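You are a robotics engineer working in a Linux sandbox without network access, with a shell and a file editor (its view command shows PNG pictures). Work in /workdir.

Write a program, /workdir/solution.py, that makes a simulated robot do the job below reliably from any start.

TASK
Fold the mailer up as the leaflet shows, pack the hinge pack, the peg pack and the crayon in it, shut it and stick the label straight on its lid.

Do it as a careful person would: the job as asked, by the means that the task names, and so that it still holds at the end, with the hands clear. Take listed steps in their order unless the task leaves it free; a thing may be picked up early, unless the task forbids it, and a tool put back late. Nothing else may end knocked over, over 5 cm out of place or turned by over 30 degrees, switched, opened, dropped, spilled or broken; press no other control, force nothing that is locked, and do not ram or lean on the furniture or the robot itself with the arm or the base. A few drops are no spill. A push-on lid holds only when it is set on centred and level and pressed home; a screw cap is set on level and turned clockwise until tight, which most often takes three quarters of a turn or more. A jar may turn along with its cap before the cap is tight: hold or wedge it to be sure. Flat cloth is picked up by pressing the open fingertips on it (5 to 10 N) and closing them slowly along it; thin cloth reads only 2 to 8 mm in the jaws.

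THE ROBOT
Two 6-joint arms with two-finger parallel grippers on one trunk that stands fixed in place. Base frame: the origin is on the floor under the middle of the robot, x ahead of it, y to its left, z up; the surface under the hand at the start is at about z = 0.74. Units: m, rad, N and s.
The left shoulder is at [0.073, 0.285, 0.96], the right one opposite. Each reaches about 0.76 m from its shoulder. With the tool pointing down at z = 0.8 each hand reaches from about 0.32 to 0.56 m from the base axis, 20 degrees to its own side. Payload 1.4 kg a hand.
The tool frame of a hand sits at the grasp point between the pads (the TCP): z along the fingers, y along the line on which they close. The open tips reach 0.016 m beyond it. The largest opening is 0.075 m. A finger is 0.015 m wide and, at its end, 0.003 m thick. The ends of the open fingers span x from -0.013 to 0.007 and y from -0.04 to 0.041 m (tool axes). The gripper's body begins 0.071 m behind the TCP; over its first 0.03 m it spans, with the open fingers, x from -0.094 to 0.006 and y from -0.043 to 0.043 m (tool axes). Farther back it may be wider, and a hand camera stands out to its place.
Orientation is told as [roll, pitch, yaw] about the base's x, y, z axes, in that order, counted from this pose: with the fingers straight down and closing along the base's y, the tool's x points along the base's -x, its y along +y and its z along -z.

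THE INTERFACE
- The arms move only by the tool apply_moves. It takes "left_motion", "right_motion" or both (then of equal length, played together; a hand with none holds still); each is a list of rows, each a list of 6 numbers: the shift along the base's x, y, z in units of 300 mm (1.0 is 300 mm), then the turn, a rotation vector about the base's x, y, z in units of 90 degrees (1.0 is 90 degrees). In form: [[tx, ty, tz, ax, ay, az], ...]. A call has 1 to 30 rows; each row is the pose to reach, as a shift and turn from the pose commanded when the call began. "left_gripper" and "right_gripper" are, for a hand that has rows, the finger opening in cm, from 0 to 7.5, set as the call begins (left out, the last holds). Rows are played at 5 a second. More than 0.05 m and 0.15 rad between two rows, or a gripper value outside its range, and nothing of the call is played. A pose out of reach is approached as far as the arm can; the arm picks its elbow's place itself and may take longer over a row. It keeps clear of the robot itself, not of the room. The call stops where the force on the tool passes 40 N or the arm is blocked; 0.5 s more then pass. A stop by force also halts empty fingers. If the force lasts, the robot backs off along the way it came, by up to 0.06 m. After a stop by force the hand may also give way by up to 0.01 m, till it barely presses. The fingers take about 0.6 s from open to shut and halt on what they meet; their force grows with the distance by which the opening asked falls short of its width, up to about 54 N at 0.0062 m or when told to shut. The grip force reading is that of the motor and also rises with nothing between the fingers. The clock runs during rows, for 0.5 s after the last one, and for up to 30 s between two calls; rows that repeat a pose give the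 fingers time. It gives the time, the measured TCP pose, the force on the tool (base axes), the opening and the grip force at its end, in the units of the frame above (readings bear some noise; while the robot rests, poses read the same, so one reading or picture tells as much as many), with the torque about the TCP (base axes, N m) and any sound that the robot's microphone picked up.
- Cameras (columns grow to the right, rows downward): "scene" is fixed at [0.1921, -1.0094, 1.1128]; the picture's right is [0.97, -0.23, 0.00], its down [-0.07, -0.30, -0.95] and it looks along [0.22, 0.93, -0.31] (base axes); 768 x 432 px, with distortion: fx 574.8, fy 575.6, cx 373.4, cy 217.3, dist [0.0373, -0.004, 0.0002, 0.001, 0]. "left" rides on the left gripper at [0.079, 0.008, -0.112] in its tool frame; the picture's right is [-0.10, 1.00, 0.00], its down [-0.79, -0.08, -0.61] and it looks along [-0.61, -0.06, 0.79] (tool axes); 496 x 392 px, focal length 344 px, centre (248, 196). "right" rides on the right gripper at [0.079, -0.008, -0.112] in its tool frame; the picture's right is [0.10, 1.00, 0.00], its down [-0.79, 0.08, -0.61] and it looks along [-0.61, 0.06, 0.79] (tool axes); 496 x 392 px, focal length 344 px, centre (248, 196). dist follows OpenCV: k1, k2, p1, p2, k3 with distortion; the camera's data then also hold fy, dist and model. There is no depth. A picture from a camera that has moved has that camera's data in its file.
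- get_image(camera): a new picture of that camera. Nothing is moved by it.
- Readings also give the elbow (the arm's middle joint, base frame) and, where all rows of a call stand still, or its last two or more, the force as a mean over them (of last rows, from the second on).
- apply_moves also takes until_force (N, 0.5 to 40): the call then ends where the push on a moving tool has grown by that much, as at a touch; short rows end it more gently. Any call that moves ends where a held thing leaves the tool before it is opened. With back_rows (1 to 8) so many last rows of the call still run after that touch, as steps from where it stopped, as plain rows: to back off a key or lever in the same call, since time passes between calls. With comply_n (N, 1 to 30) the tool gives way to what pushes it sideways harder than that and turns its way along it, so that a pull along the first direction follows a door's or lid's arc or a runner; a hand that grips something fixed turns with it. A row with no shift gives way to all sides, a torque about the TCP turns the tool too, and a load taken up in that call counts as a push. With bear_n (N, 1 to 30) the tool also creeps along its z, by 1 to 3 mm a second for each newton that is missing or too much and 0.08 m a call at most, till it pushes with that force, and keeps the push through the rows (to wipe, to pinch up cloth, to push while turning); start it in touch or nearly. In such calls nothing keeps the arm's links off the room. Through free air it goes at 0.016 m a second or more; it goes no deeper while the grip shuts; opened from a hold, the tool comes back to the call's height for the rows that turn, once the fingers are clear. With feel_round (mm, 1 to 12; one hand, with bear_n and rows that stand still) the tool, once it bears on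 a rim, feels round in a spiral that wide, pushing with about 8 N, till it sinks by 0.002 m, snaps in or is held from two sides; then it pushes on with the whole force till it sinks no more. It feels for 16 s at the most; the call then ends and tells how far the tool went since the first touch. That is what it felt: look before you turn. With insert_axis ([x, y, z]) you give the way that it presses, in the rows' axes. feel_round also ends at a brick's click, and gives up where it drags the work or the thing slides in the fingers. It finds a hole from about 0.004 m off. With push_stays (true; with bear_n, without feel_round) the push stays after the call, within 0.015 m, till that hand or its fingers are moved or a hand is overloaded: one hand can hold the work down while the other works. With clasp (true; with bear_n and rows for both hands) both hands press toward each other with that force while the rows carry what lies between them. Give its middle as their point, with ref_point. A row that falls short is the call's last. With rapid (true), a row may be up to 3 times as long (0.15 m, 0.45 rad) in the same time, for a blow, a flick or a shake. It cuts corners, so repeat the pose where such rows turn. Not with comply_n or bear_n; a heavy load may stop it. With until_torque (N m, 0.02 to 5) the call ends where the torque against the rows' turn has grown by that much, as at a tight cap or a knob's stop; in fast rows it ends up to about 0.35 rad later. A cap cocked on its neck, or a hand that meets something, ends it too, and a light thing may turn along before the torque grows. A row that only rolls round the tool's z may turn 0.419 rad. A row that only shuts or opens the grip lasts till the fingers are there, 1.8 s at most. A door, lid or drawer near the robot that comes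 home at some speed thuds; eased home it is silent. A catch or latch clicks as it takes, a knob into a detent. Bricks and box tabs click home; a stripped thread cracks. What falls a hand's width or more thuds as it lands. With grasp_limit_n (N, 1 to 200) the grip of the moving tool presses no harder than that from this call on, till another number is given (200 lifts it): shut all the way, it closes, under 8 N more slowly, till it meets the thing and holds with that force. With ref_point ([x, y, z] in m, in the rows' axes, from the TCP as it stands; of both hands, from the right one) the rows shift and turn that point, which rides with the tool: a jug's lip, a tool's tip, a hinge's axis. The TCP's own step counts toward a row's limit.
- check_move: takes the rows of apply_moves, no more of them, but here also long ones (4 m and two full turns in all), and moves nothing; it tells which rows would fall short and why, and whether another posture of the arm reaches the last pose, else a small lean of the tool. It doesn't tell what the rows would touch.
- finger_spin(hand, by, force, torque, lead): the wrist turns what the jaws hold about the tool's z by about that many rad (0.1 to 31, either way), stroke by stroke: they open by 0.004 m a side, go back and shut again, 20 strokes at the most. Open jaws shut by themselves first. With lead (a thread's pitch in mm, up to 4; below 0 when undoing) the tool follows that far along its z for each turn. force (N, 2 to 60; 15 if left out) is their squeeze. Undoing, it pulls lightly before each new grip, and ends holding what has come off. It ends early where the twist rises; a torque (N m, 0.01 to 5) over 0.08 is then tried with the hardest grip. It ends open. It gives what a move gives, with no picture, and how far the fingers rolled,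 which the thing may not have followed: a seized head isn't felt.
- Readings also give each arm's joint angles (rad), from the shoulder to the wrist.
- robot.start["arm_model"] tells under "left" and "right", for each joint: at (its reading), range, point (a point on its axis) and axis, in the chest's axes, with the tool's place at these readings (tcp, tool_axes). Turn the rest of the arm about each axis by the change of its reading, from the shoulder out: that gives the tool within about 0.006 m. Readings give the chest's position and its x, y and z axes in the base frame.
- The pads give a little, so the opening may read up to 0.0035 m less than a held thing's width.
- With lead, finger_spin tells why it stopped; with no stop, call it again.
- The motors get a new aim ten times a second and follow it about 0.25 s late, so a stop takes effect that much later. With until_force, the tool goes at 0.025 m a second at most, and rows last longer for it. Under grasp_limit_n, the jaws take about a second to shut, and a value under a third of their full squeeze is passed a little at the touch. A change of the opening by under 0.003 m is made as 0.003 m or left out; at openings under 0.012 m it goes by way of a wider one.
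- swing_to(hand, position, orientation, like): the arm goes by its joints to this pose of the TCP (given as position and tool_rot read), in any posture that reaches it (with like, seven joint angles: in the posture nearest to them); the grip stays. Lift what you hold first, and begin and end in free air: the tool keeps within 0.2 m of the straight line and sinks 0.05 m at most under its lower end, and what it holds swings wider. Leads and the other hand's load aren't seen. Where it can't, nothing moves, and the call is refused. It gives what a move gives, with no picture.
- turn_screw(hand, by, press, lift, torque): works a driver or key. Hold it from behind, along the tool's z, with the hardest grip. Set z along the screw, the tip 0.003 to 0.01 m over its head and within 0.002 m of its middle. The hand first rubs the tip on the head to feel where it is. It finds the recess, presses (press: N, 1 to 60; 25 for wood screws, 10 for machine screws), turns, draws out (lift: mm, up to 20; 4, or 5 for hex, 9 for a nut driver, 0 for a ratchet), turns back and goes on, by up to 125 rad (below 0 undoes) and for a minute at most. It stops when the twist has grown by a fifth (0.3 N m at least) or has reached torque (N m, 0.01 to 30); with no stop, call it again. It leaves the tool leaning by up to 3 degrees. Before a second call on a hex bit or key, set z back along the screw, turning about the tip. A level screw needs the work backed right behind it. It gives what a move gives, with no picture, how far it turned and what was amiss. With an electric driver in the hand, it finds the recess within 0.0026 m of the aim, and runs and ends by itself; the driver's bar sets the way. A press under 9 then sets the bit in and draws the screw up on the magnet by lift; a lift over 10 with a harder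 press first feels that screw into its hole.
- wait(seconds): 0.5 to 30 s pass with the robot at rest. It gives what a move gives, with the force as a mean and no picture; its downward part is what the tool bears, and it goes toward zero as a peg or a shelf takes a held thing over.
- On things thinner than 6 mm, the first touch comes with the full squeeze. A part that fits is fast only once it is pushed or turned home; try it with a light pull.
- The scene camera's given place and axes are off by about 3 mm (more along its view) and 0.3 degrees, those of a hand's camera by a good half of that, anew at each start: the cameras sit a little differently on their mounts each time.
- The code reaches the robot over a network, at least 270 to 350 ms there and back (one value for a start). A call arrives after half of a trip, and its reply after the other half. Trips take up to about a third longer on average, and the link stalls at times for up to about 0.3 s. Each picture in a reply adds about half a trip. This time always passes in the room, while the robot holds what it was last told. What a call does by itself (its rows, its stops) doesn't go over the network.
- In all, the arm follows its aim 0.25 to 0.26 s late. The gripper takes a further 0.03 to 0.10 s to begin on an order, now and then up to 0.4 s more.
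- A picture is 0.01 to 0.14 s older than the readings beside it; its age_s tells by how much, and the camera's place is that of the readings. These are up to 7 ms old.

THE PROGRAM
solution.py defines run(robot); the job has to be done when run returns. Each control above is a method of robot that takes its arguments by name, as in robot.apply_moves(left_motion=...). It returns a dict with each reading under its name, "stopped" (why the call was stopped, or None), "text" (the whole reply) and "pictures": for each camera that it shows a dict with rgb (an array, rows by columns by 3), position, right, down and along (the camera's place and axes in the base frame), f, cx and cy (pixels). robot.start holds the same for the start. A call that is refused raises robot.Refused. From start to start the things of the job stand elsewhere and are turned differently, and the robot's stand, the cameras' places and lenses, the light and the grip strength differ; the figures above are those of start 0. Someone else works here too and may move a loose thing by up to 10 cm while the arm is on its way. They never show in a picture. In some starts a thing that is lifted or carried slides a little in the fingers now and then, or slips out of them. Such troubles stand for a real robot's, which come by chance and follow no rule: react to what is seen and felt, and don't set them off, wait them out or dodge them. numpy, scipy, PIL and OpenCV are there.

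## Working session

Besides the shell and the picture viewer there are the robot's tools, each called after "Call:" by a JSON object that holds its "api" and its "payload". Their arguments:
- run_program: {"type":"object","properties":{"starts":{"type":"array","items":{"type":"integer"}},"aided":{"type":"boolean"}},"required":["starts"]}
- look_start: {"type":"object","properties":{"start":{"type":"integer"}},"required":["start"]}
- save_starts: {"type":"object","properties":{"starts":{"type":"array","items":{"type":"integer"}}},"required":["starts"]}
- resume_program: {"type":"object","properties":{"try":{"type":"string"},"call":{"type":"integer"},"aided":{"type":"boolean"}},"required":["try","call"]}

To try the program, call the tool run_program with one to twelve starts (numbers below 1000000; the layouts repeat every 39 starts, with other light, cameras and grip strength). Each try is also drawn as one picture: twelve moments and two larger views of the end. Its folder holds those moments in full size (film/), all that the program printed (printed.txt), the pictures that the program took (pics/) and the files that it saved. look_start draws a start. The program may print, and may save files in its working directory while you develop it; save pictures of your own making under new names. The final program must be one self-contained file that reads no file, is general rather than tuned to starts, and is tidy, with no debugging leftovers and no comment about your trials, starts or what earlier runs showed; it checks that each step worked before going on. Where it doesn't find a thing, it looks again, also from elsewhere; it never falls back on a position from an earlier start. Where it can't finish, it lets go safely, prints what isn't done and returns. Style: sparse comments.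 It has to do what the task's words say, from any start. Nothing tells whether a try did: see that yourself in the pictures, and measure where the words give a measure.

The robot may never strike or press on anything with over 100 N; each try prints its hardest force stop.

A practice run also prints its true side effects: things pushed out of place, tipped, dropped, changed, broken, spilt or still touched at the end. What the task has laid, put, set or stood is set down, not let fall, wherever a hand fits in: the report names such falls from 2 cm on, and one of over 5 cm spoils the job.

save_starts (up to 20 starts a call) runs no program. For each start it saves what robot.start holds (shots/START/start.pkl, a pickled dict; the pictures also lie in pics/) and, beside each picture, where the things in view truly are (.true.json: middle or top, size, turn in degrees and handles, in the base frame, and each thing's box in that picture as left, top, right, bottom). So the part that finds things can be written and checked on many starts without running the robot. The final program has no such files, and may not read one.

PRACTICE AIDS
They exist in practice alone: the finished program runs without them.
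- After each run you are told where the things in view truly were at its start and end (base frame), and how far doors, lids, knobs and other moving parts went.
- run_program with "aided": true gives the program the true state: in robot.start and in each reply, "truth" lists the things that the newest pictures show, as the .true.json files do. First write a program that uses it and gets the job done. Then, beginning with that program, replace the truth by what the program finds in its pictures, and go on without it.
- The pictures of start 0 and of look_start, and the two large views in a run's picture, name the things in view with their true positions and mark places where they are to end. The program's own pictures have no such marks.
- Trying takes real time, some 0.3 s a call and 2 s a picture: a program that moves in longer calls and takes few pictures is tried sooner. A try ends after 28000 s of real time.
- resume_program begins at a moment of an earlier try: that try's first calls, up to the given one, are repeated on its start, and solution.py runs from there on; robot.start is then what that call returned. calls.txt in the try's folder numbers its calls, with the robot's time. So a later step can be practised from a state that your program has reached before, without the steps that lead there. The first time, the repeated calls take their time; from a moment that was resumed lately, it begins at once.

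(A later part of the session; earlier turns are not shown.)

```bash
cd /workdir; cat src/e_drag.py; cat src/g_pack.py src/h_shut.py
```

```text
# Room that the hands need round the mailer while they fold its back, and while they fold the rest.
BACK_ROOM = [rectangle(-215, 215, -60, 125)]
FRONT_ROOM = [rectangle(-280, 280, -70, 40), rectangle(-150, 150, -130, 110)]
# Fingertips slide the card best on its small panels.
TOUCHES = [(190, -22), (190, 0), (190, 22), (127, -25), (127, 0), (127, 25), (117, -80), (60, -83), (117, 80), (105, 170), (45, 240)]
RAISED = [[(x, min(y, 200)) for x, y in outline] for outline in OUTLINES]


def outside(value, low, high):
    return np.maximum(np.maximum(low - value, value - high), 0)


class Dragging(Carrying):
    def route(self, flat):
        """The cheapest way, as a list of spots, to slide the mailer to where it can be folded."""
        fixed = np.minimum(ndimage.distance_transform_edt(~self.taken) * CELL, distance(GROUND, *self.blocks['feeder']))
        loose = np.min([distance(GROUND, *self.blocks[name]) for name in SIZES], 0) < 12
        tall = np.exp(-np.maximum(distance(GROUND, *self.blocks['feeder']), 0) / 6)
        window = np.s_[44:116:2, 76:206:2]
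        x, y = GROUND[window][..., 0], GROUND[window][..., 1]

        def met(layer, outlines, yaws):
            return np.array([overlap(layer, stamp(outlines, yaw))[window] for yaw in yaws]).clip(0)

        toll = met(60 * np.exp(-np.maximum(fixed, 0) / 4.5), OUTLINES if flat else RAISED, YAWS)
        toll += met(loose * .01, OUTLINES if flat else RAISED, YAWS) + outside(self.inland[window], 65, 999) ** 2 / 20
        toll[:, [0, -1]] = toll[:, :, [0, -1]] = 1e5
        square = YAWS.tolist().index(-90)
        front = (outside(x, 385, 395) / 3) ** 2 + (outside(y, -20, 40) / 14) ** 2 + met(8 * tall + loose * .02, FRONT_ROOM, [-90])[0]
        back = (outside(x, 300, 395) / 3) ** 2 + (outside(y, -60, 60) / 10) ** 2 + met(8 * tall + loose * .02, BACK_ROOM, [-90])[0]
        goal = np.full(toll.shape, 1e6)
        goal[square] = 10 * toll[square] + 3 * (back + np.minimum(front, 10 + np.sqrt(front).clip(0, 25)) if flat else front)
        steps = np.array(np.meshgrid(*[(-1, 0, 1)] * 3, indexing='ij'))
        lengths = np.linalg.norm(steps, axis=0) / 2
        cost = goal
        for _ in range(90):
            cost = np.minimum(cost, toll + ndimage.grey_erosion(cost, structure=-lengths, mode='wrap'))
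        at = np.round([(wrap(self.spot[2]) + 180) / 5, (self.spot[0] - x[0, 0]) / 10, (self.spot[1] - y[0, 0]) / 10]).astype(int)
        at = np.r_[at[0] % len(YAWS), np.clip(at[1:], 1, np.array(x.shape) - 2)]
        route = [self.spot]
        while len(route) == 1 or cost[tuple(at)] < goal[tuple(at)] and len(route) < 150:
            if cost[tuple(at)] < goal[tuple(at)]:
                around = (at[:, None] + steps[:, lengths > 0]) % np.array(cost.shape)[:, None]
                at = around[:, (cost[tuple(around)] + lengths[lengths > 0]).argmin()]
            route.append(vec(x[tuple(at[1:])], y[tuple(at[1:])], route[-1][2] + wrap(YAWS[at[0]] - route[-1][2])))
        return np.array(route)

    @staticmethod
    def covered(spots, outlines):
        """The cells of the grid that the outlines cover at these spots."""
        cells = np.zeros(GROUND.shape[:2], np.uint8)
        for R, t in map(placed, spots):
            for outline in outlines:
                corners = (np.array(outline) @ R[:2, :2].T + t[:2] - GROUND[0, 0, :2]) / CELL
                cv2.fillPoly(cells, [np.round(corners[:, ::-1]).astype(np.int32)], 1)
        return cells > 0

    def make_way(self, route, flat):
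        """Puts aside the items that lie on the route or in the room for the hands. True if there were any."""
        ends = [route[-1], vec(385, route[-1][1], -90)]
        needed = self.covered(route, OUTLINES if flat else RAISED) | self.covered(ends, FRONT_ROOM + BACK_ROOM * flat)
        in_the_way = [name for name in SIZES if distance(GROUND[needed], *self.blocks[name]).min() < 10]
        for name in in_the_way:
            self.put_aside(name, needed | self.covered([vec(385, 0, -90)], BACK_ROOM))
        return bool(in_the_way)

    def stroke(self, route, flat):
        """The tracks of the two fingertips along as much of the route as they can follow."""
        points = np.array([(s * x, y, 0.) for x, y in TOUCHES if flat or y < 20 for s in (-1, 1)])
        merit = np.linalg.norm(points[:, None] - points, axis=2).clip(0, 330) / 8
        for end in range(len(route), 1, -1):
            tracks = np.array([points @ R.T + t for R, t in map(placed, route[:end])])
            inland = ndimage.map_coordinates(self.inland, (tracks - GROUND[0, 0])[..., :2].transpose(2, 0, 1) / CELL, order=0)
            spare = []
            for arm in self.rig.arm.values():
                reach = np.linalg.norm((tracks - arm.points[0])[..., :2], axis=2)
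                spare.append(np.min([reach - 220, 530 - reach, tracks[..., 0] - 270, inland - 20,
                                     distance(tracks, *self.blocks['feeder']) - 85], (0, 1)))
            apart = (tracks[:, :, None, 1] - tracks[:, None, :, 1]).min(0) - 110
            spare = np.minimum(np.minimum(spare[0][:, None], spare[1]), apart / 2)
            if end == 2 or spare.max() > 0 and abs(route[end - 1, 2] - route[0, 2]) < 65:
                pair = best(np.where(spare > 0, merit + spare.clip(0, 30) / 2, spare))
                return dict(zip(HAND, tracks[:, pair].transpose(1, 0, 2))), route[end - 1]

    def drag(self, route, flat):
        """Slides the card with a fingertip of each hand on it."""
        route = np.vstack([route[:1], (route[:-2] + route[1:-1] + route[2:]) / 3, route[-1:]])
        tracks, end = self.stroke(route, flat)
        self.rig.robot.log('   stroke', route[0], end, 'goal', route[-1], [t[[0, -1], :2].ravel() for t in tracks.values()])
        stances, self.spot = {}, vec(0, 0, -90)
        for side, track in tracks.items():
            track = (track - self.t) @ self.R * vec(side, 1, 1)
            pitch = self.easiest(side, (0, -.2, -.4, -.6, -.9) if flat else (-.3, -.15, -.5, 0), lambda c: [
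                self.stance(side, (.25, c, 1))(*p + z * EZ, -5 * EZ) for p in track[[0, len(track) // 2, -1]] for z in (0, 100)])
            stances[self.stance(side, (.25, pitch, 1))] = track
        self.spot = end

        def both(path, tag, **options):
            self.go(tag, **{S.hand: path(S, track) for S, track in stances.items()}, **options)

        both(lambda S, track: [self.rise(S.hand, 110), S(*track[0] + 110 * EZ)], 'over', grip={'left': 0, 'right': 0})
        both(lambda S, track: [S(*track[0] + 14 * EZ), S(*track[0] + 5 * EZ), S(*track[0] + CARD * EZ, -9 * EZ)], 'press', step=20)
        start = {S: S.where() for S in stances}

        def sliding(S, track):
            ways = np.gradient(track, axis=0)
            return [S(*p + CARD * EZ, 4.5 * way / max(np.linalg.norm(way), 3) - 9 * EZ) for p, way in zip(track, ways)]

        both(sliding, 'drag', step=12, rest=1)
        lag = {S: (track[-1] - track[0] - S.where() + start[S]) * vec(1, 1, 0) for S, track in stances.items()}
        if max(map(np.linalg.norm, lag.values())) > 4:
            both(lambda S, track: [(S.arm.aim[0] + S.axes @ lag[S].clip(-20, 20), S.arm.aim[1])], 'drag', step=10, rest=1)
        both(lambda S, track: self.lift_off(S, 60), 'off', step=20)

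    @staticmethod
    def lift_off(S, rise=80):
        x, y, z = S.where()
        return [S(x, y, z + 3), S(x, y, z + rise)]

    def bring(self, flat, look):
        """Slides the mailer, stroke by stroke, to where the next folds can be made."""
        for attempt in range(12):
            route = self.route(flat)
            if self.make_way(route, flat):
                look()
                continue
            miss = abs(route[-1] - route[0]) / vec(9, 14, 3)
            if miss.max() < 1 + attempt / 8:
                return
            self.drag(route, flat)
            look()
        raise Trouble('the mailer could not be slid into reach')

    def look_at_blank(self, poses=SURVEY[-1:], moved=True):
        for extra in ([], SURVEY[3:6]):
            views = self.glance(*poses, *extra) + [self.view('scene')]
            if self.find_blank(views, moved):
                for name in SIZES:
                    self.sight(name, views)
                return
        raise Trouble('the mailer was lost from sight')


class Packing(Folding):
    def fold_up(self):
        self.bring(True, self.look_at_blank)
        self.look_at_blank(CLOSE_LOOKS, False)
        self.back_ears()
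        if self.spot[0] < 376:
            self.raise_back(False)
        self.bring(False, lambda: self.look(sway=25))
        self.front_wall()
        self.front_ears()
        self.raise_back(True)
        self.side_walls()

    def inside(self, name):
        x, y, _ = self.R.T @ (placed(self.blocks[name][0])[1] - self.t)
        return abs(x) < 90 and abs(y) < 50

    def berth(self, name):
        """The (spot, floor) for an item in the box: beside those that are in, else on top of them."""
        others = [self.blocks[other] for other in SIZES if other != name and self.inside(other)]
        length, width, _ = self.blocks[name][1] / 2
        footprint = np.array([(x, y, 1) for x in np.linspace(-width, width, 5) for y in np.linspace(-length, length, 9)])

        def gap(x):
            return min([8] + [distance((footprint + x * EX) @ self.R.T + self.t, *other).min() for other in others])

        x = max(np.arange(width - 76, 77 - width), key=lambda x: gap(x) - abs(x - PACKING[name]) / 20)
        floor = CARD if gap(x) > 3 else CARD + max(size[2] for _, size in others)
        return self.spot + self.R @ EX * x - 90 * EZ, floor

    def pack(self, name):
        for _ in range(7):
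            taken = self.pick(name, [PACKING_LEAN])
            if taken is None:
                self.put_aside(name, self.covered([self.spot], [rectangle(-190, 190, -130, 130)]))
                continue
            arrived = self.set_down(name, *taken, *self.berth(name), 80, 8)
            views = [self.view(HAND[taken[0]])]
            self.look()
            if arrived:
                self.sight(name, views + self.views, 40)
            else:
                self.search(name, views + self.views)
            if self.inside(name):
                return
        raise Trouble(f'the {name} could not be packed')


class Shutting(Packing):
    """Places on the lid are told as (x, along it from its hinge, out from its inner face)."""

    @staticmethod
    def lid_axes(angle):
        return np.column_stack([EX, (0, -sin(angle), cos(angle)), (0, -cos(angle), -sin(angle))])

    def on_lid(self, side, angle, lean, opening, place, force=(0, 0, 0)):
        """(stance, place, force) for the finger that is on the lid's inner side."""
        A = self.lid_axes(angle)
        return self.stance(side, A @ lean, EX, A @ EZ * opening / 2), vec(0, BASE_Y + 1, 59.5) + A @ place, A @ force

    def pliers(self, side, opening, x, gap, force=(0, 0, 0), angle=0):
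        return self.on_lid(side, angle, (np.interp(x, (66, 120), (2.5, 1.3)), 1, 0), opening, (x, 50, gap), force)

    def hold_lid(self, side):
        for _ in range(3):
            S, place, _ = self.pliers(side, 0, 62, 0)
            self.run(S, self.way(side, S(*place + vec(95, 0, 50)), 110), 'beside', grip=40, grasp_limit_n=200)
            self.run(S, S(*place), 'around', step=20, rest=1)
            self.run(S, S.arm.aim, 'pinch', grip=0)
            S.arm.anchor = S(*place)
            if 1 < S.arm.width < 6:
                return
            self.run(S, [S.arm.aim] * 2 + [S(*place + 100 * EX)], 'off', grip=40)
            self.look()
        raise Trouble('the lid could not be taken hold of')

    def wing(self, side):
        """Sweeps a wing forward with one finger, then squeezes it flat on the lid, and holds on."""
        def at(a, opening=50, reach=32):
            normal = vec(-sin(a), 0, cos(a))
            x, _, gap = vec(LID_X + reach * cos(a), 0, reach * sin(a)) - 3 * normal
            return self.pliers(side, opening, x, gap, normal * 140 / reach)

        for _ in range(3):
            S, place, _ = self.pliers(side, 50, 165, 0)
            if S.where()[2] > 140:
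                self.run(S, self.way(side, S(*place), 110), 'beside', grip=50, grasp_limit_n=200)
            self.against([self.pliers(side, 50, 165, 0), self.pliers(side, 50, 160, -20), self.pliers(side, 50, 122, -18)],
                         'behind', grip=50, step=25)
            self.against([at(a) for a in (10, 30, 55, 80, 105, 132)], 'sweep', step=10)
            self.against([self.pliers(side, 26, 65, 20, (-1.5, 0, -1))], 'close', grip=26, step=8)
            self.against([self.pliers(side, 6, 66, 4.5)], 'close', grip=0, step=8)
            S, place, _ = self.pliers(side, 6, 66, 4.5)
            S.arm.anchor, self.angles['wing', side] = S(*place), 172
            if 4.2 < S.arm.width < 14:
                return
            self.leave_wing(side)
        raise Trouble('a wing of the lid would not fold')

    def leave_wing(self, side):
        self.against([self.pliers(side, 34, 70, 27, (-2, 0, 0)), self.pliers(side, 34, 90, 27), self.pliers(side, 34, 150, 20)],
                     'leave', grip=34, step=14)
        self.angles['wing', side] = 103

    def wings(self):
        self.hold_lid(-1)
        self.wing(1)
        S, place, _ = self.pliers(-1, 0, 165, 0)
        self.run(S, [S.arm.aim] * 2 + [S(*place)], 'off', grip=50)
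        self.wing(-1)
        self.leave_wing(1)

    def tuck(self, angle=35):
        """The left hand leans the lid forward; the right folds the tuck flap and takes that corner between its tips."""
        def at(a, opening=46, reach=30, moment=240):
            normal = vec(0, -sin(a), cos(a))
            place = vec(42, 104.7 + reach * cos(a), reach * sin(a)) - 3 * normal
            return self.corner(angle, opening, place, normal * moment / reach)

        path = [self.pliers(-1, 6, 66, 4.5, angle=a) for a in np.linspace(0, angle, 6)[1:]]
        self.run(path[0][0], [S(*place, -7 * EZ) for S, place, _ in path], 'lean', step=12, rest=1)
        path[-1][0].arm.anchor = path[-1][0](*path[-1][1])
        self.against([self.corner(angle, 50, place) for place in ((130, 140, -25), (42, 170, -35), (42, 146, -14))],
                     'behind', grip=50, step=25)
        for a, reach in ((10, 42), (30, 42), (55, 40), (80, 36), (100, 33)):
            self.against([at(a, 50, reach, 320)], 'sweep', step=10)
        S, place, _ = at(118, 32, 35, 0)
        self.against([(S, place, -3 * EZ)], 'close', grip=14, grasp_limit_n=14, step=6)

        def presser(*angles):
            return [S(*place, -4.5 * EZ) for S, place, _ in (self.corner(a, 32, (42, 89, 29)) for a in angles)]

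        holder = [self.pliers(-1, 6, 66, 4.5, angle=a) for a in (43, 51)]
        self.go('lower', step=10, left=[S(*place) for S, place, _ in holder], right=presser(43, 51))
        away = [self.pliers(-1, 16, x, gap, angle=a)[1] for x, gap, a in ((70, 10, 52), (88, 10, 57), (108, 10, 63), (122, 5, 60))]
        self.go('leave', grip={'left': 16}, step=14, rest=1, left=[holder[-1][0](*place) for place in away] + [self.stance(-1, (1.5, -.4, 1), EX)(135, 15, 100)],
                right=presser(52, 58, 65, 71, 74))

    def corner(self, angle, opening, place, force=(0, 0, 0), back=30):
        A = self.lid_axes(angle)
        S = self.stance(1, A @ vec(0, cos(back), -sin(back)) + .4 * EX, EX, A @ vec(0, sin(back), cos(back)) * opening / 2)
        return S, vec(0, BASE_Y + 1, 59.5) + A @ place, A @ force

    def press_lid(self):
        def at(angle, back, opening, force):
            S, place, _ = self.corner(angle, -opening, (42, 78, -1.5), back=back)
            return S(*place, -force * EZ)

        S = self.stance(1, EZ)
        self.run(S, at(73, 48, 44, 3), 'open', grip=44, step=10, rest=1)
        self.run(S, at(77, 60, 58, 4), 'open', grip=58, step=10, rest=1)
        self.run(S, [at(a, a - 15, 58, force) for a, force in ((83, 5), (88, 6), (90, 10))], 'press', step=5, rest=3)
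        self.run(S, [at(a, a - 15, 58, 0) for a in (90, 84, 60)], 'ease', step=10)

    def shut(self):
        self.wings()
        self.look(1)
        self.tuck()
        self.press_lid()
        del self.blocks['lid']
        self.angles.update({('wing', -1): 103, 'back': 91})
        self.look(sway=20, guesses=[{'lid': 91, 'tuck': 88}, {'lid': 78, 'tuck': 98}, {'lid': 62, 'tuck': 65}, {'lid': 45, 'tuck': 65}])
        if self.measure('lid', 20, 95) < 86:
            raise Trouble('the lid would not stay shut')
```

```bash
cd /workdir; cat src/f_fold.py
```

```text
UPRIGHT = 86.


class Folding(Dragging):
    def lookout(self, side, place=(195, -70, 170)):
        """The way to where a hand waits and watches the box."""
        S = self.stance(side, (.1, -.05, 1), (.55, -1, 0))
        return self.way(side, S(*place), 110)

    def look(self, *sides, sway=12, guesses=({},)):
        """Finds the mailer anew, by these hands' cameras (else both) and the fixed one, and takes the best of the
        guesses at its fold angles."""
        sides, shapes = sides or tuple(HAND), [{**self.angles, **guess} for guess in guesses]
        for place, least in (((195, -70, 170), .75), ((215, -50, 215), .5)):
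            self.go('look', {HAND[s]: 0 for s in sides}, rest=2, **{HAND[s]: self.lookout(s, place) for s in sides})
            self.views = [self.view(HAND[s]) for s in sides] + [self.view('scene')]
            for view in self.views:
                view.mask_robot(self.card[view.camera])
            for reach in (sway, 110):
                fits = [([self.wireframe.place(self.views, self.spot, angles, reach)], angles) for angles in shapes]
                fit = max(fits, key=lambda fit: self.wireframe.scores(self.views, *fit, .7)[0])
                self.score = self.wireframe.scores(self.views, *fit, .7, mean=True)[0]
                if self.score > least:
                    (self.spot,), self.angles = fit
                    self.note_box()
                    return
        raise Trouble('the mailer was lost from sight')

    def note_box(self):
        """Once its walls are rolled, the box is a block to keep clear of, and so is its open lid."""
        if self.angles.get(('outer', -1), 0) > 85:
            self.blocks['box'] = self.spot, vec(200, 112, 62)
            self.blocks['lid'] = self.spot + self.R @ EY * 77, vec(275, 50, 275 * (self.angles.get('lid', 0) < 45))

    def measure(self, name, low, high):
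        self.angles[name] = self.wireframe.angle(self.views, self.spot, self.angles, name, low, high)
        return self.angles[name]

    def thumb(self, ways, length, toward, angle, force):
        """Starts a flat flap: one tip holds the card down behind the crease, the other pad presses on the flap's
        edge, and the hand rolls over the first. A way is (side, point on the crease, direction of the flap, slant)."""
        opening = min(75, length + 20)

        def seat_of(way):
            return way[1] - way[2] * (opening - length) / 2 + CARD * EZ

        def rolled(way, a, width=opening):
            side, _, out, slant = way
            return self.stance(side, unit(EZ + slant * toward) * cos(a) - out * sin(a), toward, -out * width / 2)

        way = max(ways, key=lambda w: min(self.ease(w[0], [rolled(w, a)(*seat_of(w), -force * EZ) for a in (0, angle)] +
                                                    [rolled(w, angle)(*seat_of(w) + 15 * EZ), rolled(w, 0)(*seat_of(w) + 80 * EZ)], opening), 5))
        self.rig.robot.log('   way', way)
        seat, out = seat_of(way), way[2]
        if seat[0] < 0:
            self.aside(-way[0])

        def at(*a):
            return rolled(way, *a)

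        level, stride, S = -1., 2.5, at(-1)
        self.run(S, [S(*seat + 80 * EZ)], 'over', grip=opening, grasp_limit_n=200)
        self.run(S, [S(*seat + 10 * EZ), S(*seat)], 'land', step=20)
        change = 0
        for _ in range(8):
            S = at(level)
            self.run(S, S(*seat, -force * EZ, 20 * out), 'level', step=10, rest=1)
            centre = S.arm.torque @ np.cross(S.axes @ out, EZ) / -S.arm.force[2]
            self.rig.robot.log('   level', level, centre)
            if 2 < centre < 30 or hasattr(self, 'dry'):
                break
            if change * (16 - centre) < 0:
                stride /= 2
            change = np.clip((16 - centre) / 14, -stride, stride)
            level += change
        self.run(S, S.arm.aim, 'squeeze', grip=length + .5, grasp_limit_n=.4 * force)
        width = S.arm.width
        path = [at(level + a, width)(*seat, -(force + 2) * EZ) for a in np.linspace(4, angle, 8)]
        self.run(S, path, 'roll', spin=3, rest=4)
        caught = S.arm.width > length + .8
        S = at(level + angle, width)
        self.run(S, [S(*seat + EZ), S(*seat + 15 * EZ), at(0)(*seat + 45 * EZ + 10 * out)], 'off', grip=opening,
                 grasp_limit_n=200, step=20)
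        return caught

    def hold_base(self, side, x, y, camera, lean, force=27, pitches=(0, -.15, -.3)):
        def at(pitch):
            return self.stance(side, (lean, pitch, 1), camera)

        S = at(self.easiest(side, pitches, lambda c: [at(c)(x, y, 100), at(c)(x, y, CARD, -force * EZ)]))
        self.run(S, [self.rise(S.hand, 110), S(x + 30, min(y, 10), 125), S(x, min(y, 10), 80)], 'over', grip=0)
        self.run(S, [S(x, y, 12), S(x, y, 2), S(x, y, CARD, -force * EZ)], 'hold', step=20)
        S.arm.anchor, S.arm.bearing = S(x, y, CARD), force
        return S

    def against(self, steps, tag, grip=None, **options):
        """One hand goes through (stance, place, force) steps while the other, which holds the box, pushes back."""
        hand = steps[0][0].hand
        other = HANDS[hand == 'left']
        arm, back = self.rig.arm[other], []
        for S, place, force in steps:
            push = -S.axes @ force
            if arm.width > 1:
                back.append(arm.loaded(*arm.anchor, push - 3 * EZ, S.origin + S.axes @ place))
            else:
                back.append(arm.loaded(*arm.anchor, vec(*push[:2], -arm.bearing), arm.tip))
        own = [S(*place, force) for S, place, force in steps]
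        return self.go(tag, None if grip is None else {hand: grip}, **{hand: own, other: back}, **options)

    def flip(self, side, start, crease, out, length, toward, lean, opening, angle, moment, slants, dwell=0):
        """Gets a pad under the edge of a flap that stands at `start`, and pushes the flap over to `angle`."""
        def slanted(slant, a):
            return self.stance(side, unit(EZ + slant * toward) * cos(a) + out * sin(a), toward, out * opening / 2)

        slant = self.easiest(side, slants, lambda c: [slanted(c, lean)(*crease + (length + 10) * out),
                                                      slanted(c, 12)(*crease - 40 * out + 50 * EZ)], opening)

        def point(u, z):
            return crease + u * out + z * EZ

        def pushing(a, moment):
            normal, r = EZ * cos(a) - out * sin(a), length - (10 if start < 35 else 17)
            S = slanted(slant, np.interp(a, (75, 130), (lean, 12)))
            return S, point(r * cos(a), 1 + r * sin(a)) - 1.5 * normal, normal * moment / r * np.interp(a, (110, 140), (.75, 1))

        S, force = slanted(slant, lean), moment / length
        if start < 35:
            first, steps = point(length + 10, 1), [(S, point(length + 8, 1.5), 0 * EZ), (S, point(length - 4, 1.5), -out * (force + 2))]
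        else:
            first = point(length * cos(start) + 14, (length - 24) * sin(start))
            steps = [(S, point((length - 24) * cos(a), (length - 24) * sin(a)), -out * force * share) for a, share in ((start, 0), (start + 12, .6))]
        steps += [(S, point(length * cos(a) - 3, length * sin(a) - 11.5), -out * (force + 1.5) + EZ * force * cos(a) / 2)
                  for a in (25, 40, 55) if start < 35 or a > start + 15]
        steps += [pushing(a, moment) for a in np.linspace(max(75, start + 25), angle, 6)]
        self.run(S, [S(*first[:2], 100), S(*first + 50 * EZ)], 'over', grip=opening)
        self.run(S, [S(*first + 9 * EZ), S(*first)], 'land', step=20, rest=1)
        self.against(steps, 'fold', step=9, rest=3)
        S = pushing(angle, moment)[0]
        for more in (1.25, 1.5):
            lever = S.where() - crease
            self.rig.robot.log('   reached', lever, np.degrees(np.arctan2(lever[2], lever @ out)))
            if np.degrees(np.arctan2(lever[2], lever @ out)) > angle - 16 or hasattr(self, 'dry'):
                break
            self.against([pushing(angle, moment * more)], 'more', step=6, rest=2)
        if dwell:
            self.rig.wait(dwell)
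        self.against([(S, point(*place), 0 * EZ) for place in ((-15, length), (12, length + 18))], 'off', step=20)

    def front_ear(self, side):
        """Takes a standing ear between the pads and turns it in about its crease."""
        up, start = vec(0, -cos(self.angles['front']), sin(self.angles['front'])), self.angles['front ear', side]

        def at(a, height=27, roll=None):
            S = self.stance(side, up, -(turn(up, a if roll is None else roll) @ EX))
            return S(*vec(EAR_X, -BASE_Y, 1.5) + turn(up, a) @ EX * 30 + height * up)

        first = self.easiest(side, (5, 12, 20, 28), lambda c: [at(start, 27, c), at(start, 90, c)])
        S = self.stance(side, up)
        self.run(S, [self.rise(S.hand, 100), at(start, 90, first)], 'over', grip=44)
        self.run(S, at(start, 27, first), 'down', step=25)
        self.run(S, at(first), 'pinch', grip=0, grasp_limit_n=20, step=5)
        self.run(S, [at(a) for a in np.linspace(first, 152, 18)[1:]], 'turn', rest=10)
        self.run(S, [at(a) for a in np.linspace(152, 100, 8)[1:]], 'back')
        self.run(S, [at(92), at(92), at(88, 90)], 'off', grip=24, grasp_limit_n=200, step=20)

    def swing_back(self, hold):
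        """The left hand swings the back wall up by its ear, as far as it can. Once the wall is upright it
        keeps hold of it, if asked to."""
        def at(a, pitch, force=None, rise=0):
            S = self.stance(-1, (0, -sin(pitch), cos(pitch)))
            return S(EAR_X + 1, BASE_Y + 26 * cos(a) - 23 * sin(a), 26 * sin(a) + 23 * cos(a) + rise, force)

        S, wall = self.stance(-1, (0, 0, 1)), self.angles.get('back', 0)
        first = self.easiest(-1, range(int(max(-16, wall - 46)), 30, 3), lambda c: [at(wall, c), at(wall, c, rise=42)], 32, 3)
        top = self.easiest(-1, np.minimum(wall - first + vec(51, 46, 40, 33), UPRIGHT), lambda c: [at(c, first + c - wall)], 0, 4)
        self.run(S, [self.rise(S.hand, 95), at(wall, first, rise=42)], 'over', grip=32, grasp_limit_n=200)
        self.run(S, at(wall, first), 'down', step=20)
        self.run(S, at(wall, first), 'pinch', grip=0)
        path = [at(a, first + a - wall, vec(0, -2, -4 * sin(a))) for a in np.linspace(wall, top, 8)[1:]]
        hold = bool(hold and top > UPRIGHT - 4)
        self.run(S, path, 'raise', step=9, rest=2 if hold else 14)
        if hold:
            S.arm.anchor, self.angles['back'] = at(top, first + top - wall), top
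            self.run(S, self.tilted(-1, 0, -10 * EZ), 'press', step=9, rest=2)
            return True
        rest = self.angles['back'] = max(wall, .55 * (top - 11.5))
        self.run(S, [at(a, first + a - wall) for a in np.linspace(top, rest + 4, 4)[1:]], 'ease', step=9)
        self.run(S, [S.arm.aim] * 2 + [at(rest, first + rest - wall, rise=42)], 'off', grip=32)
        return False

    def tilted(self, side, degrees, force):
        """The holding hand's pose that tips the box up about its edge on that hand's side."""
        arm = self.rig.arm[HAND[side]]
        (p, R), Q = arm.anchor, turn(self.R @ EY, side * degrees)
        pivot = self.t + self.R @ vec(side * BASE_X, 0, 0)
        p = pivot + Q @ (p - pivot)
        return arm.loaded(p, Q @ R, force, p if degrees else (p + self.t) / 2)

    def rolling(self, side, lean, opening=0):
        """The stance for the inner finger at a side wall."""
        return self.stance(side, (np.tan(np.radians(lean)), -.55, 1), jaw=(-opening / 2 - 1e-3, 0, 0))

    def scoop(self, side, y=-12):
        """Gets the fingers under a flat side wall, stands it up and bends its flap over."""
        def at(*a):
            return self.rolling(side, *a)

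        def on_flap(a, reach, lean, moment=190):
            along, normal = vec(-sin(a), 0, cos(a)), vec(-cos(a), 0, -sin(a))
            hinge = vec(BASE_X, y, 59.6) + 6.7 * vec(-sin(min(a, 90)), 0, cos(min(a, 90)))
            return at(lean, 46)(*hinge + reach * along - 1.5 * normal, normal * moment / (reach + 5) + along)

        S, other = at(35), HAND[-side]
        held = self.rig.arm[other].tip
        self.go('over', grip={S.hand: 0}, **{S.hand: [S(240, y, 70), S(240, y, 12)], other: self.tilted(-side, 9, -11 * EZ)}, step=25)
        self.run(S, [S(200, y, 9, (-3, 0, 0))], 'under', step=10, rest=1)
        path = [S(x, y, z, (-3.5, 0, 1)) for x, z in ((196, 22), (184, 46))]
        self.go('lower', **{S.hand: path, other: self.tilted(-side, 0, 3 * S.axes @ EX - 11 * EZ)}, step=8)
        self.run(S, [at(lean)(x, y, z, f) for lean, x, z, f in (
            (32, 160, 74, (-3, 0, 0)), (28, 133, 92, (-2.5, 0, -.5)), (24, 103, 98, (-3, 0, -1)),
            (20, 82, 98, (-4, 0, -2)))], 'up', step=9)
        self.spot = self.spot + (self.rig.arm[other].tip - held) * vec(1, 1, 0)
        self.rig.robot.log('   FOLLOW', self.rig.arm[other].tip - held)
        self.run(S, on_flap(45, 22, 15, 140), 'open', grip=46, step=6)
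        self.run(S, [on_flap(a, 20, 10) for a in (70, 90, 105)], 'over', step=7)

    def straddle(self, side, y=-12):
        """Comes down astride a side wall that has sprung back, and stands it up."""
        def at(a, rise=0, force=None):
            return self.rolling(side, 6, 50)(BASE_X + 52 * cos(a) - 46, y, 48 * sin(a) + rise, force)

        S, wall = self.rolling(side, 6), self.angles['outer', side]
        self.run(S, at(wall - 8, 75), 'over', grip=50)
        self.run(S, [at(wall - 8, 40), at(wall - 5, 0, (-1, 0, -5))] +
                 [at(a, 0, (-4, 0, -4)) for a in np.linspace(wall, 90, 3)], 'astride', step=8)

    def roll(self, side, y=-12):
        """Closes the jaws round the standing side wall and its flap, and slides the flap's tabs to their slots."""
        def at(*a):
            return self.rolling(side, *a)

        S, other = at(0), HAND[-side]
        self.run(S, [at(4, 42)(66, y, 42, (0, 0, -5)), at(0, 42)(62, y, 20, (0, 0, -3))], 'down', grip=42, step=6, rest=1)
        for opening, z in ((30, 22), (21, 25), (13, 27)):
            self.run(S, at(-3, opening)(101 - opening, y, z), 'close', grip=opening, step=2)
        pull = self.tilted(-side, 0, -11 * EZ - 5 * S.axes @ EX)
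        self.run(S, at(-3, 13)(89, y, 17), 'deep', step=6)
        self.go('flush', grip={S.hand: 0}, **{S.hand: at(-3, 10)(90, y, 17, (8, 0, -2)), other: pull}, step=10)
        self.run(S, [at(-3, 17)(90, y, z, (8, 0, -7)) for z in (17, 8)], 'slide', grip=17, step=6, rest=1)
        self.go('ease', **{S.hand: at(0, 17)(89, y, 14), other: self.tilted(-side, 0, -11 * EZ)}, step=14)
        self.run(S, [S(95, y, 14), S(95, y, 78)], 'off', grip=17, step=20)

    def seat(self, side, y):
        """Presses the rolled wall down, so that its tabs click into their slots."""
        S = self.stance(side, (0, -.45, 1))
        self.run(S, S(93, y, 74), 'shut', grip=0, rest=2)
        self.run(S, S(93, y, 60), 'land', step=7, rest=1)
        for force in (10, 17):
            self.run(S, S(93, y, 61, -force * EZ), 'seat', step=9, rest=2)
        self.run(S, self.lift_off(S, 20), 'off', step=15)

    def hold_wall(self, side, y=-10):
        S = self.stance(side, (0, -.55, 1))
        self.run(S, [self.rise(S.hand, 90), S(95, y, 80)], 'over', grip=28, grasp_limit_n=200)
        self.run(S, S(95, y, 28), 'down', step=20, rest=1)
        self.run(S, S.arm.aim, 'pinch', grip=0, grasp_limit_n=25)
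        S.arm.anchor = S.arm.p + (S.arm.aim[0] - S.arm.p) * EZ, S.R

    def let_go(self, side):
        hand = HAND[side]
        p, R = self.rig.arm[hand].anchor
        self.go('unload', **{hand: (p, R)}, step=15)
        self.go('off', grip={hand: 26}, grasp_limit_n=200, **{hand: [(p, R)] * 3 + [(p - 65 * R[:, 2], R)]})

    def back_ears(self):
        for side in HAND:
            name = 'back ear', side
            for _ in range(4):
                if self.angles.get(name, 0) < 20:
                    self.thumb([(s, vec(s * side * EAR_X, 78, 0), s * side * EX, slant) for slant in (.1, .25, .4, .55, .7)
                                for s in (side, -side)], EAR, -EY, 34, 20)
                    self.angles[name] = 13
                    self.look()
                holder = self.hold_base(-side, 22, 10, -EY, .5)
                self.flip(side, self.angles[name], vec(EAR_X, 78, 0), EX, EAR, -EY, 22, 40, 160, 90, (.15, .3, .45, .6))
                self.run(holder, self.lift_off(holder), 'off')
                self.look(guesses=[{name: a} for a in (86, 50, 10)])
                if self.measure(name, 0, 130) > 70:
                    break
            else:
                raise Trouble('a back ear would not fold')

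    def raise_back(self, hold):
        """Raises the back wall part way, or upright with the left hand staying on it."""
        for _ in range(4):
            holder, wall = self.hold_base(1, 10, -2, EX, .8, 24), self.angles.get('back', 0)
            for _ in range(5):
                held = self.swing_back(hold)
                if held or not hold and self.angles['back'] > 30:
                    break
            self.run(holder, self.lift_off(holder), 'off')
            self.look(*[1] * held, guesses=[{}, {'back': wall}])
            angle = self.measure('back', 0, 105)
            if held and angle > 70:
                return self.trim_back()
            if held:
                self.let_go(-1)
                self.look(guesses=[{'back': a} for a in (0, 20, 35, 50)])
                self.measure('back', 0, 105)
            elif not hold and angle > 27:
                return
        raise Trouble('the back wall would not rise')

    def trim_back(self):
        """The side flaps only pass between the back ears and the lid's wings if the back wall is not quite upright."""
        arm = self.rig.arm['left']
        for _ in range(3):
            miss = UPRIGHT - self.angles['back']
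            if abs(miss) < 1.6:
                return
            (p, R), Q, hinge = arm.anchor, turn(self.R @ EX, miss), self.t + self.R @ vec(0, BASE_Y, CARD / 2)
            arm.anchor, self.angles['back'] = (hinge + Q @ (p - hinge), Q @ R), UPRIGHT
            self.go('trim', left=self.tilted(-1, 0, -10 * EZ), step=6, rest=2)
            self.look(1)
            self.measure('back', 70, 100)

    def front_wall(self):
        for attempt in range(5):
            if self.angles.get('front', 0) < 20:
                self.thumb([(s, vec(45, -BASE_Y, 0), -EY, slant) for slant in (.1, .25, .4, .55) for s in (1, -1)], WALL, EX, 32, 28)
                self.angles['front'] = 12
                self.look()
            holder = self.hold_base(-1, 34, 30, -EY, .17, pitches=(-.2, -.3))
            self.flip(1, self.angles['front'], vec(55, -BASE_Y, 0), -EY, WALL, EX, 14, 50, 151, 330, (.5, .6), 15)
            self.run(holder, self.lift_off(holder), 'off')
            # Folded far, the wall presses its ears on the side walls, and they bend back.
            self.look(guesses=[{'front': a, **{('front ear', side): min(0, 3 * (83 - a)) for side in HAND}}
                               for a in (10, 45, 66, 73, 79, 83, 86, 89, 93)], sway=16)
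            rough = self.angles['front']
            if self.measure('front', *((rough - 3, rough + 3) if rough > 70 else (0, 70))) > 80.5 - attempt:
                return
        raise Trouble('the front wall would not fold')

    def front_ears(self):
        for side in HAND:
            name = 'front ear', side
            self.measure(name, -40, 10)
            for _ in range(3):
                holder = self.hold_base(-side, 130, 0, -EY, .3, 22)
                self.front_ear(side)
                self.run(holder, self.lift_off(holder), 'off')
                self.look(guesses=[{name: 84}, {}])
                if self.measure(name, -40, 120) > 65:
                    break
            else:
                raise Trouble('a front ear would not fold')

    def side_wall(self, side):
        """Rolls a side wall over its ears, while the other hand holds the box."""
        def shape(*angles):
            return dict(zip([(part, side) for part in ('outer', 'top', 'inner')], angles))

        clicks = self.rig.clicks
        for _ in range(4):
            (self.scoop if self.angles.get(('outer', side), 0) < 25 else self.straddle)(side)
            self.roll(side)
            for y in (-8, -28, 16):
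                self.seat(side, y)
                if self.rig.clicks - clicks != 1:
                    break
            self.rig.robot.log('   clicks', self.rig.clicks - clicks)
            rolled = {**shape(90, 93, 87), 'front': 88, ('front ear', side): 90, ('back ear', side): 90}
            self.look(side, guesses=[rolled] + [shape(52, 32, 72), shape(48, 50, 30), shape(45, 5, 5), shape(0, 0, 0)] * (self.rig.clicks - clicks < 2))
            if self.rig.clicks - clicks > 1:
                return
            self.measure(('outer', side), 0, 92)
        raise Trouble('a side wall would not lock')

    def side_walls(self):
        self.side_wall(1)
        self.hold_wall(1)
        self.let_go(-1)
        self.look(-1)
        self.side_wall(-1)
        arm, goal = self.rig.arm['right'], vec(max(400, self.spot[0] - 12), 0, -90)
        Q = placed(goal)[0] @ self.R.T
        self.go('unload', right=arm.anchor, step=15, rest=1)
        arm.anchor, self.spot = (placed(goal)[1] + Q @ (arm.anchor[0] - self.t), Q @ arm.anchor[1]), goal
        self.go('centre', right=arm.anchor, left=self.lookout(-1), step=10, rest=1)
        self.let_go(1)
        self.look()
```

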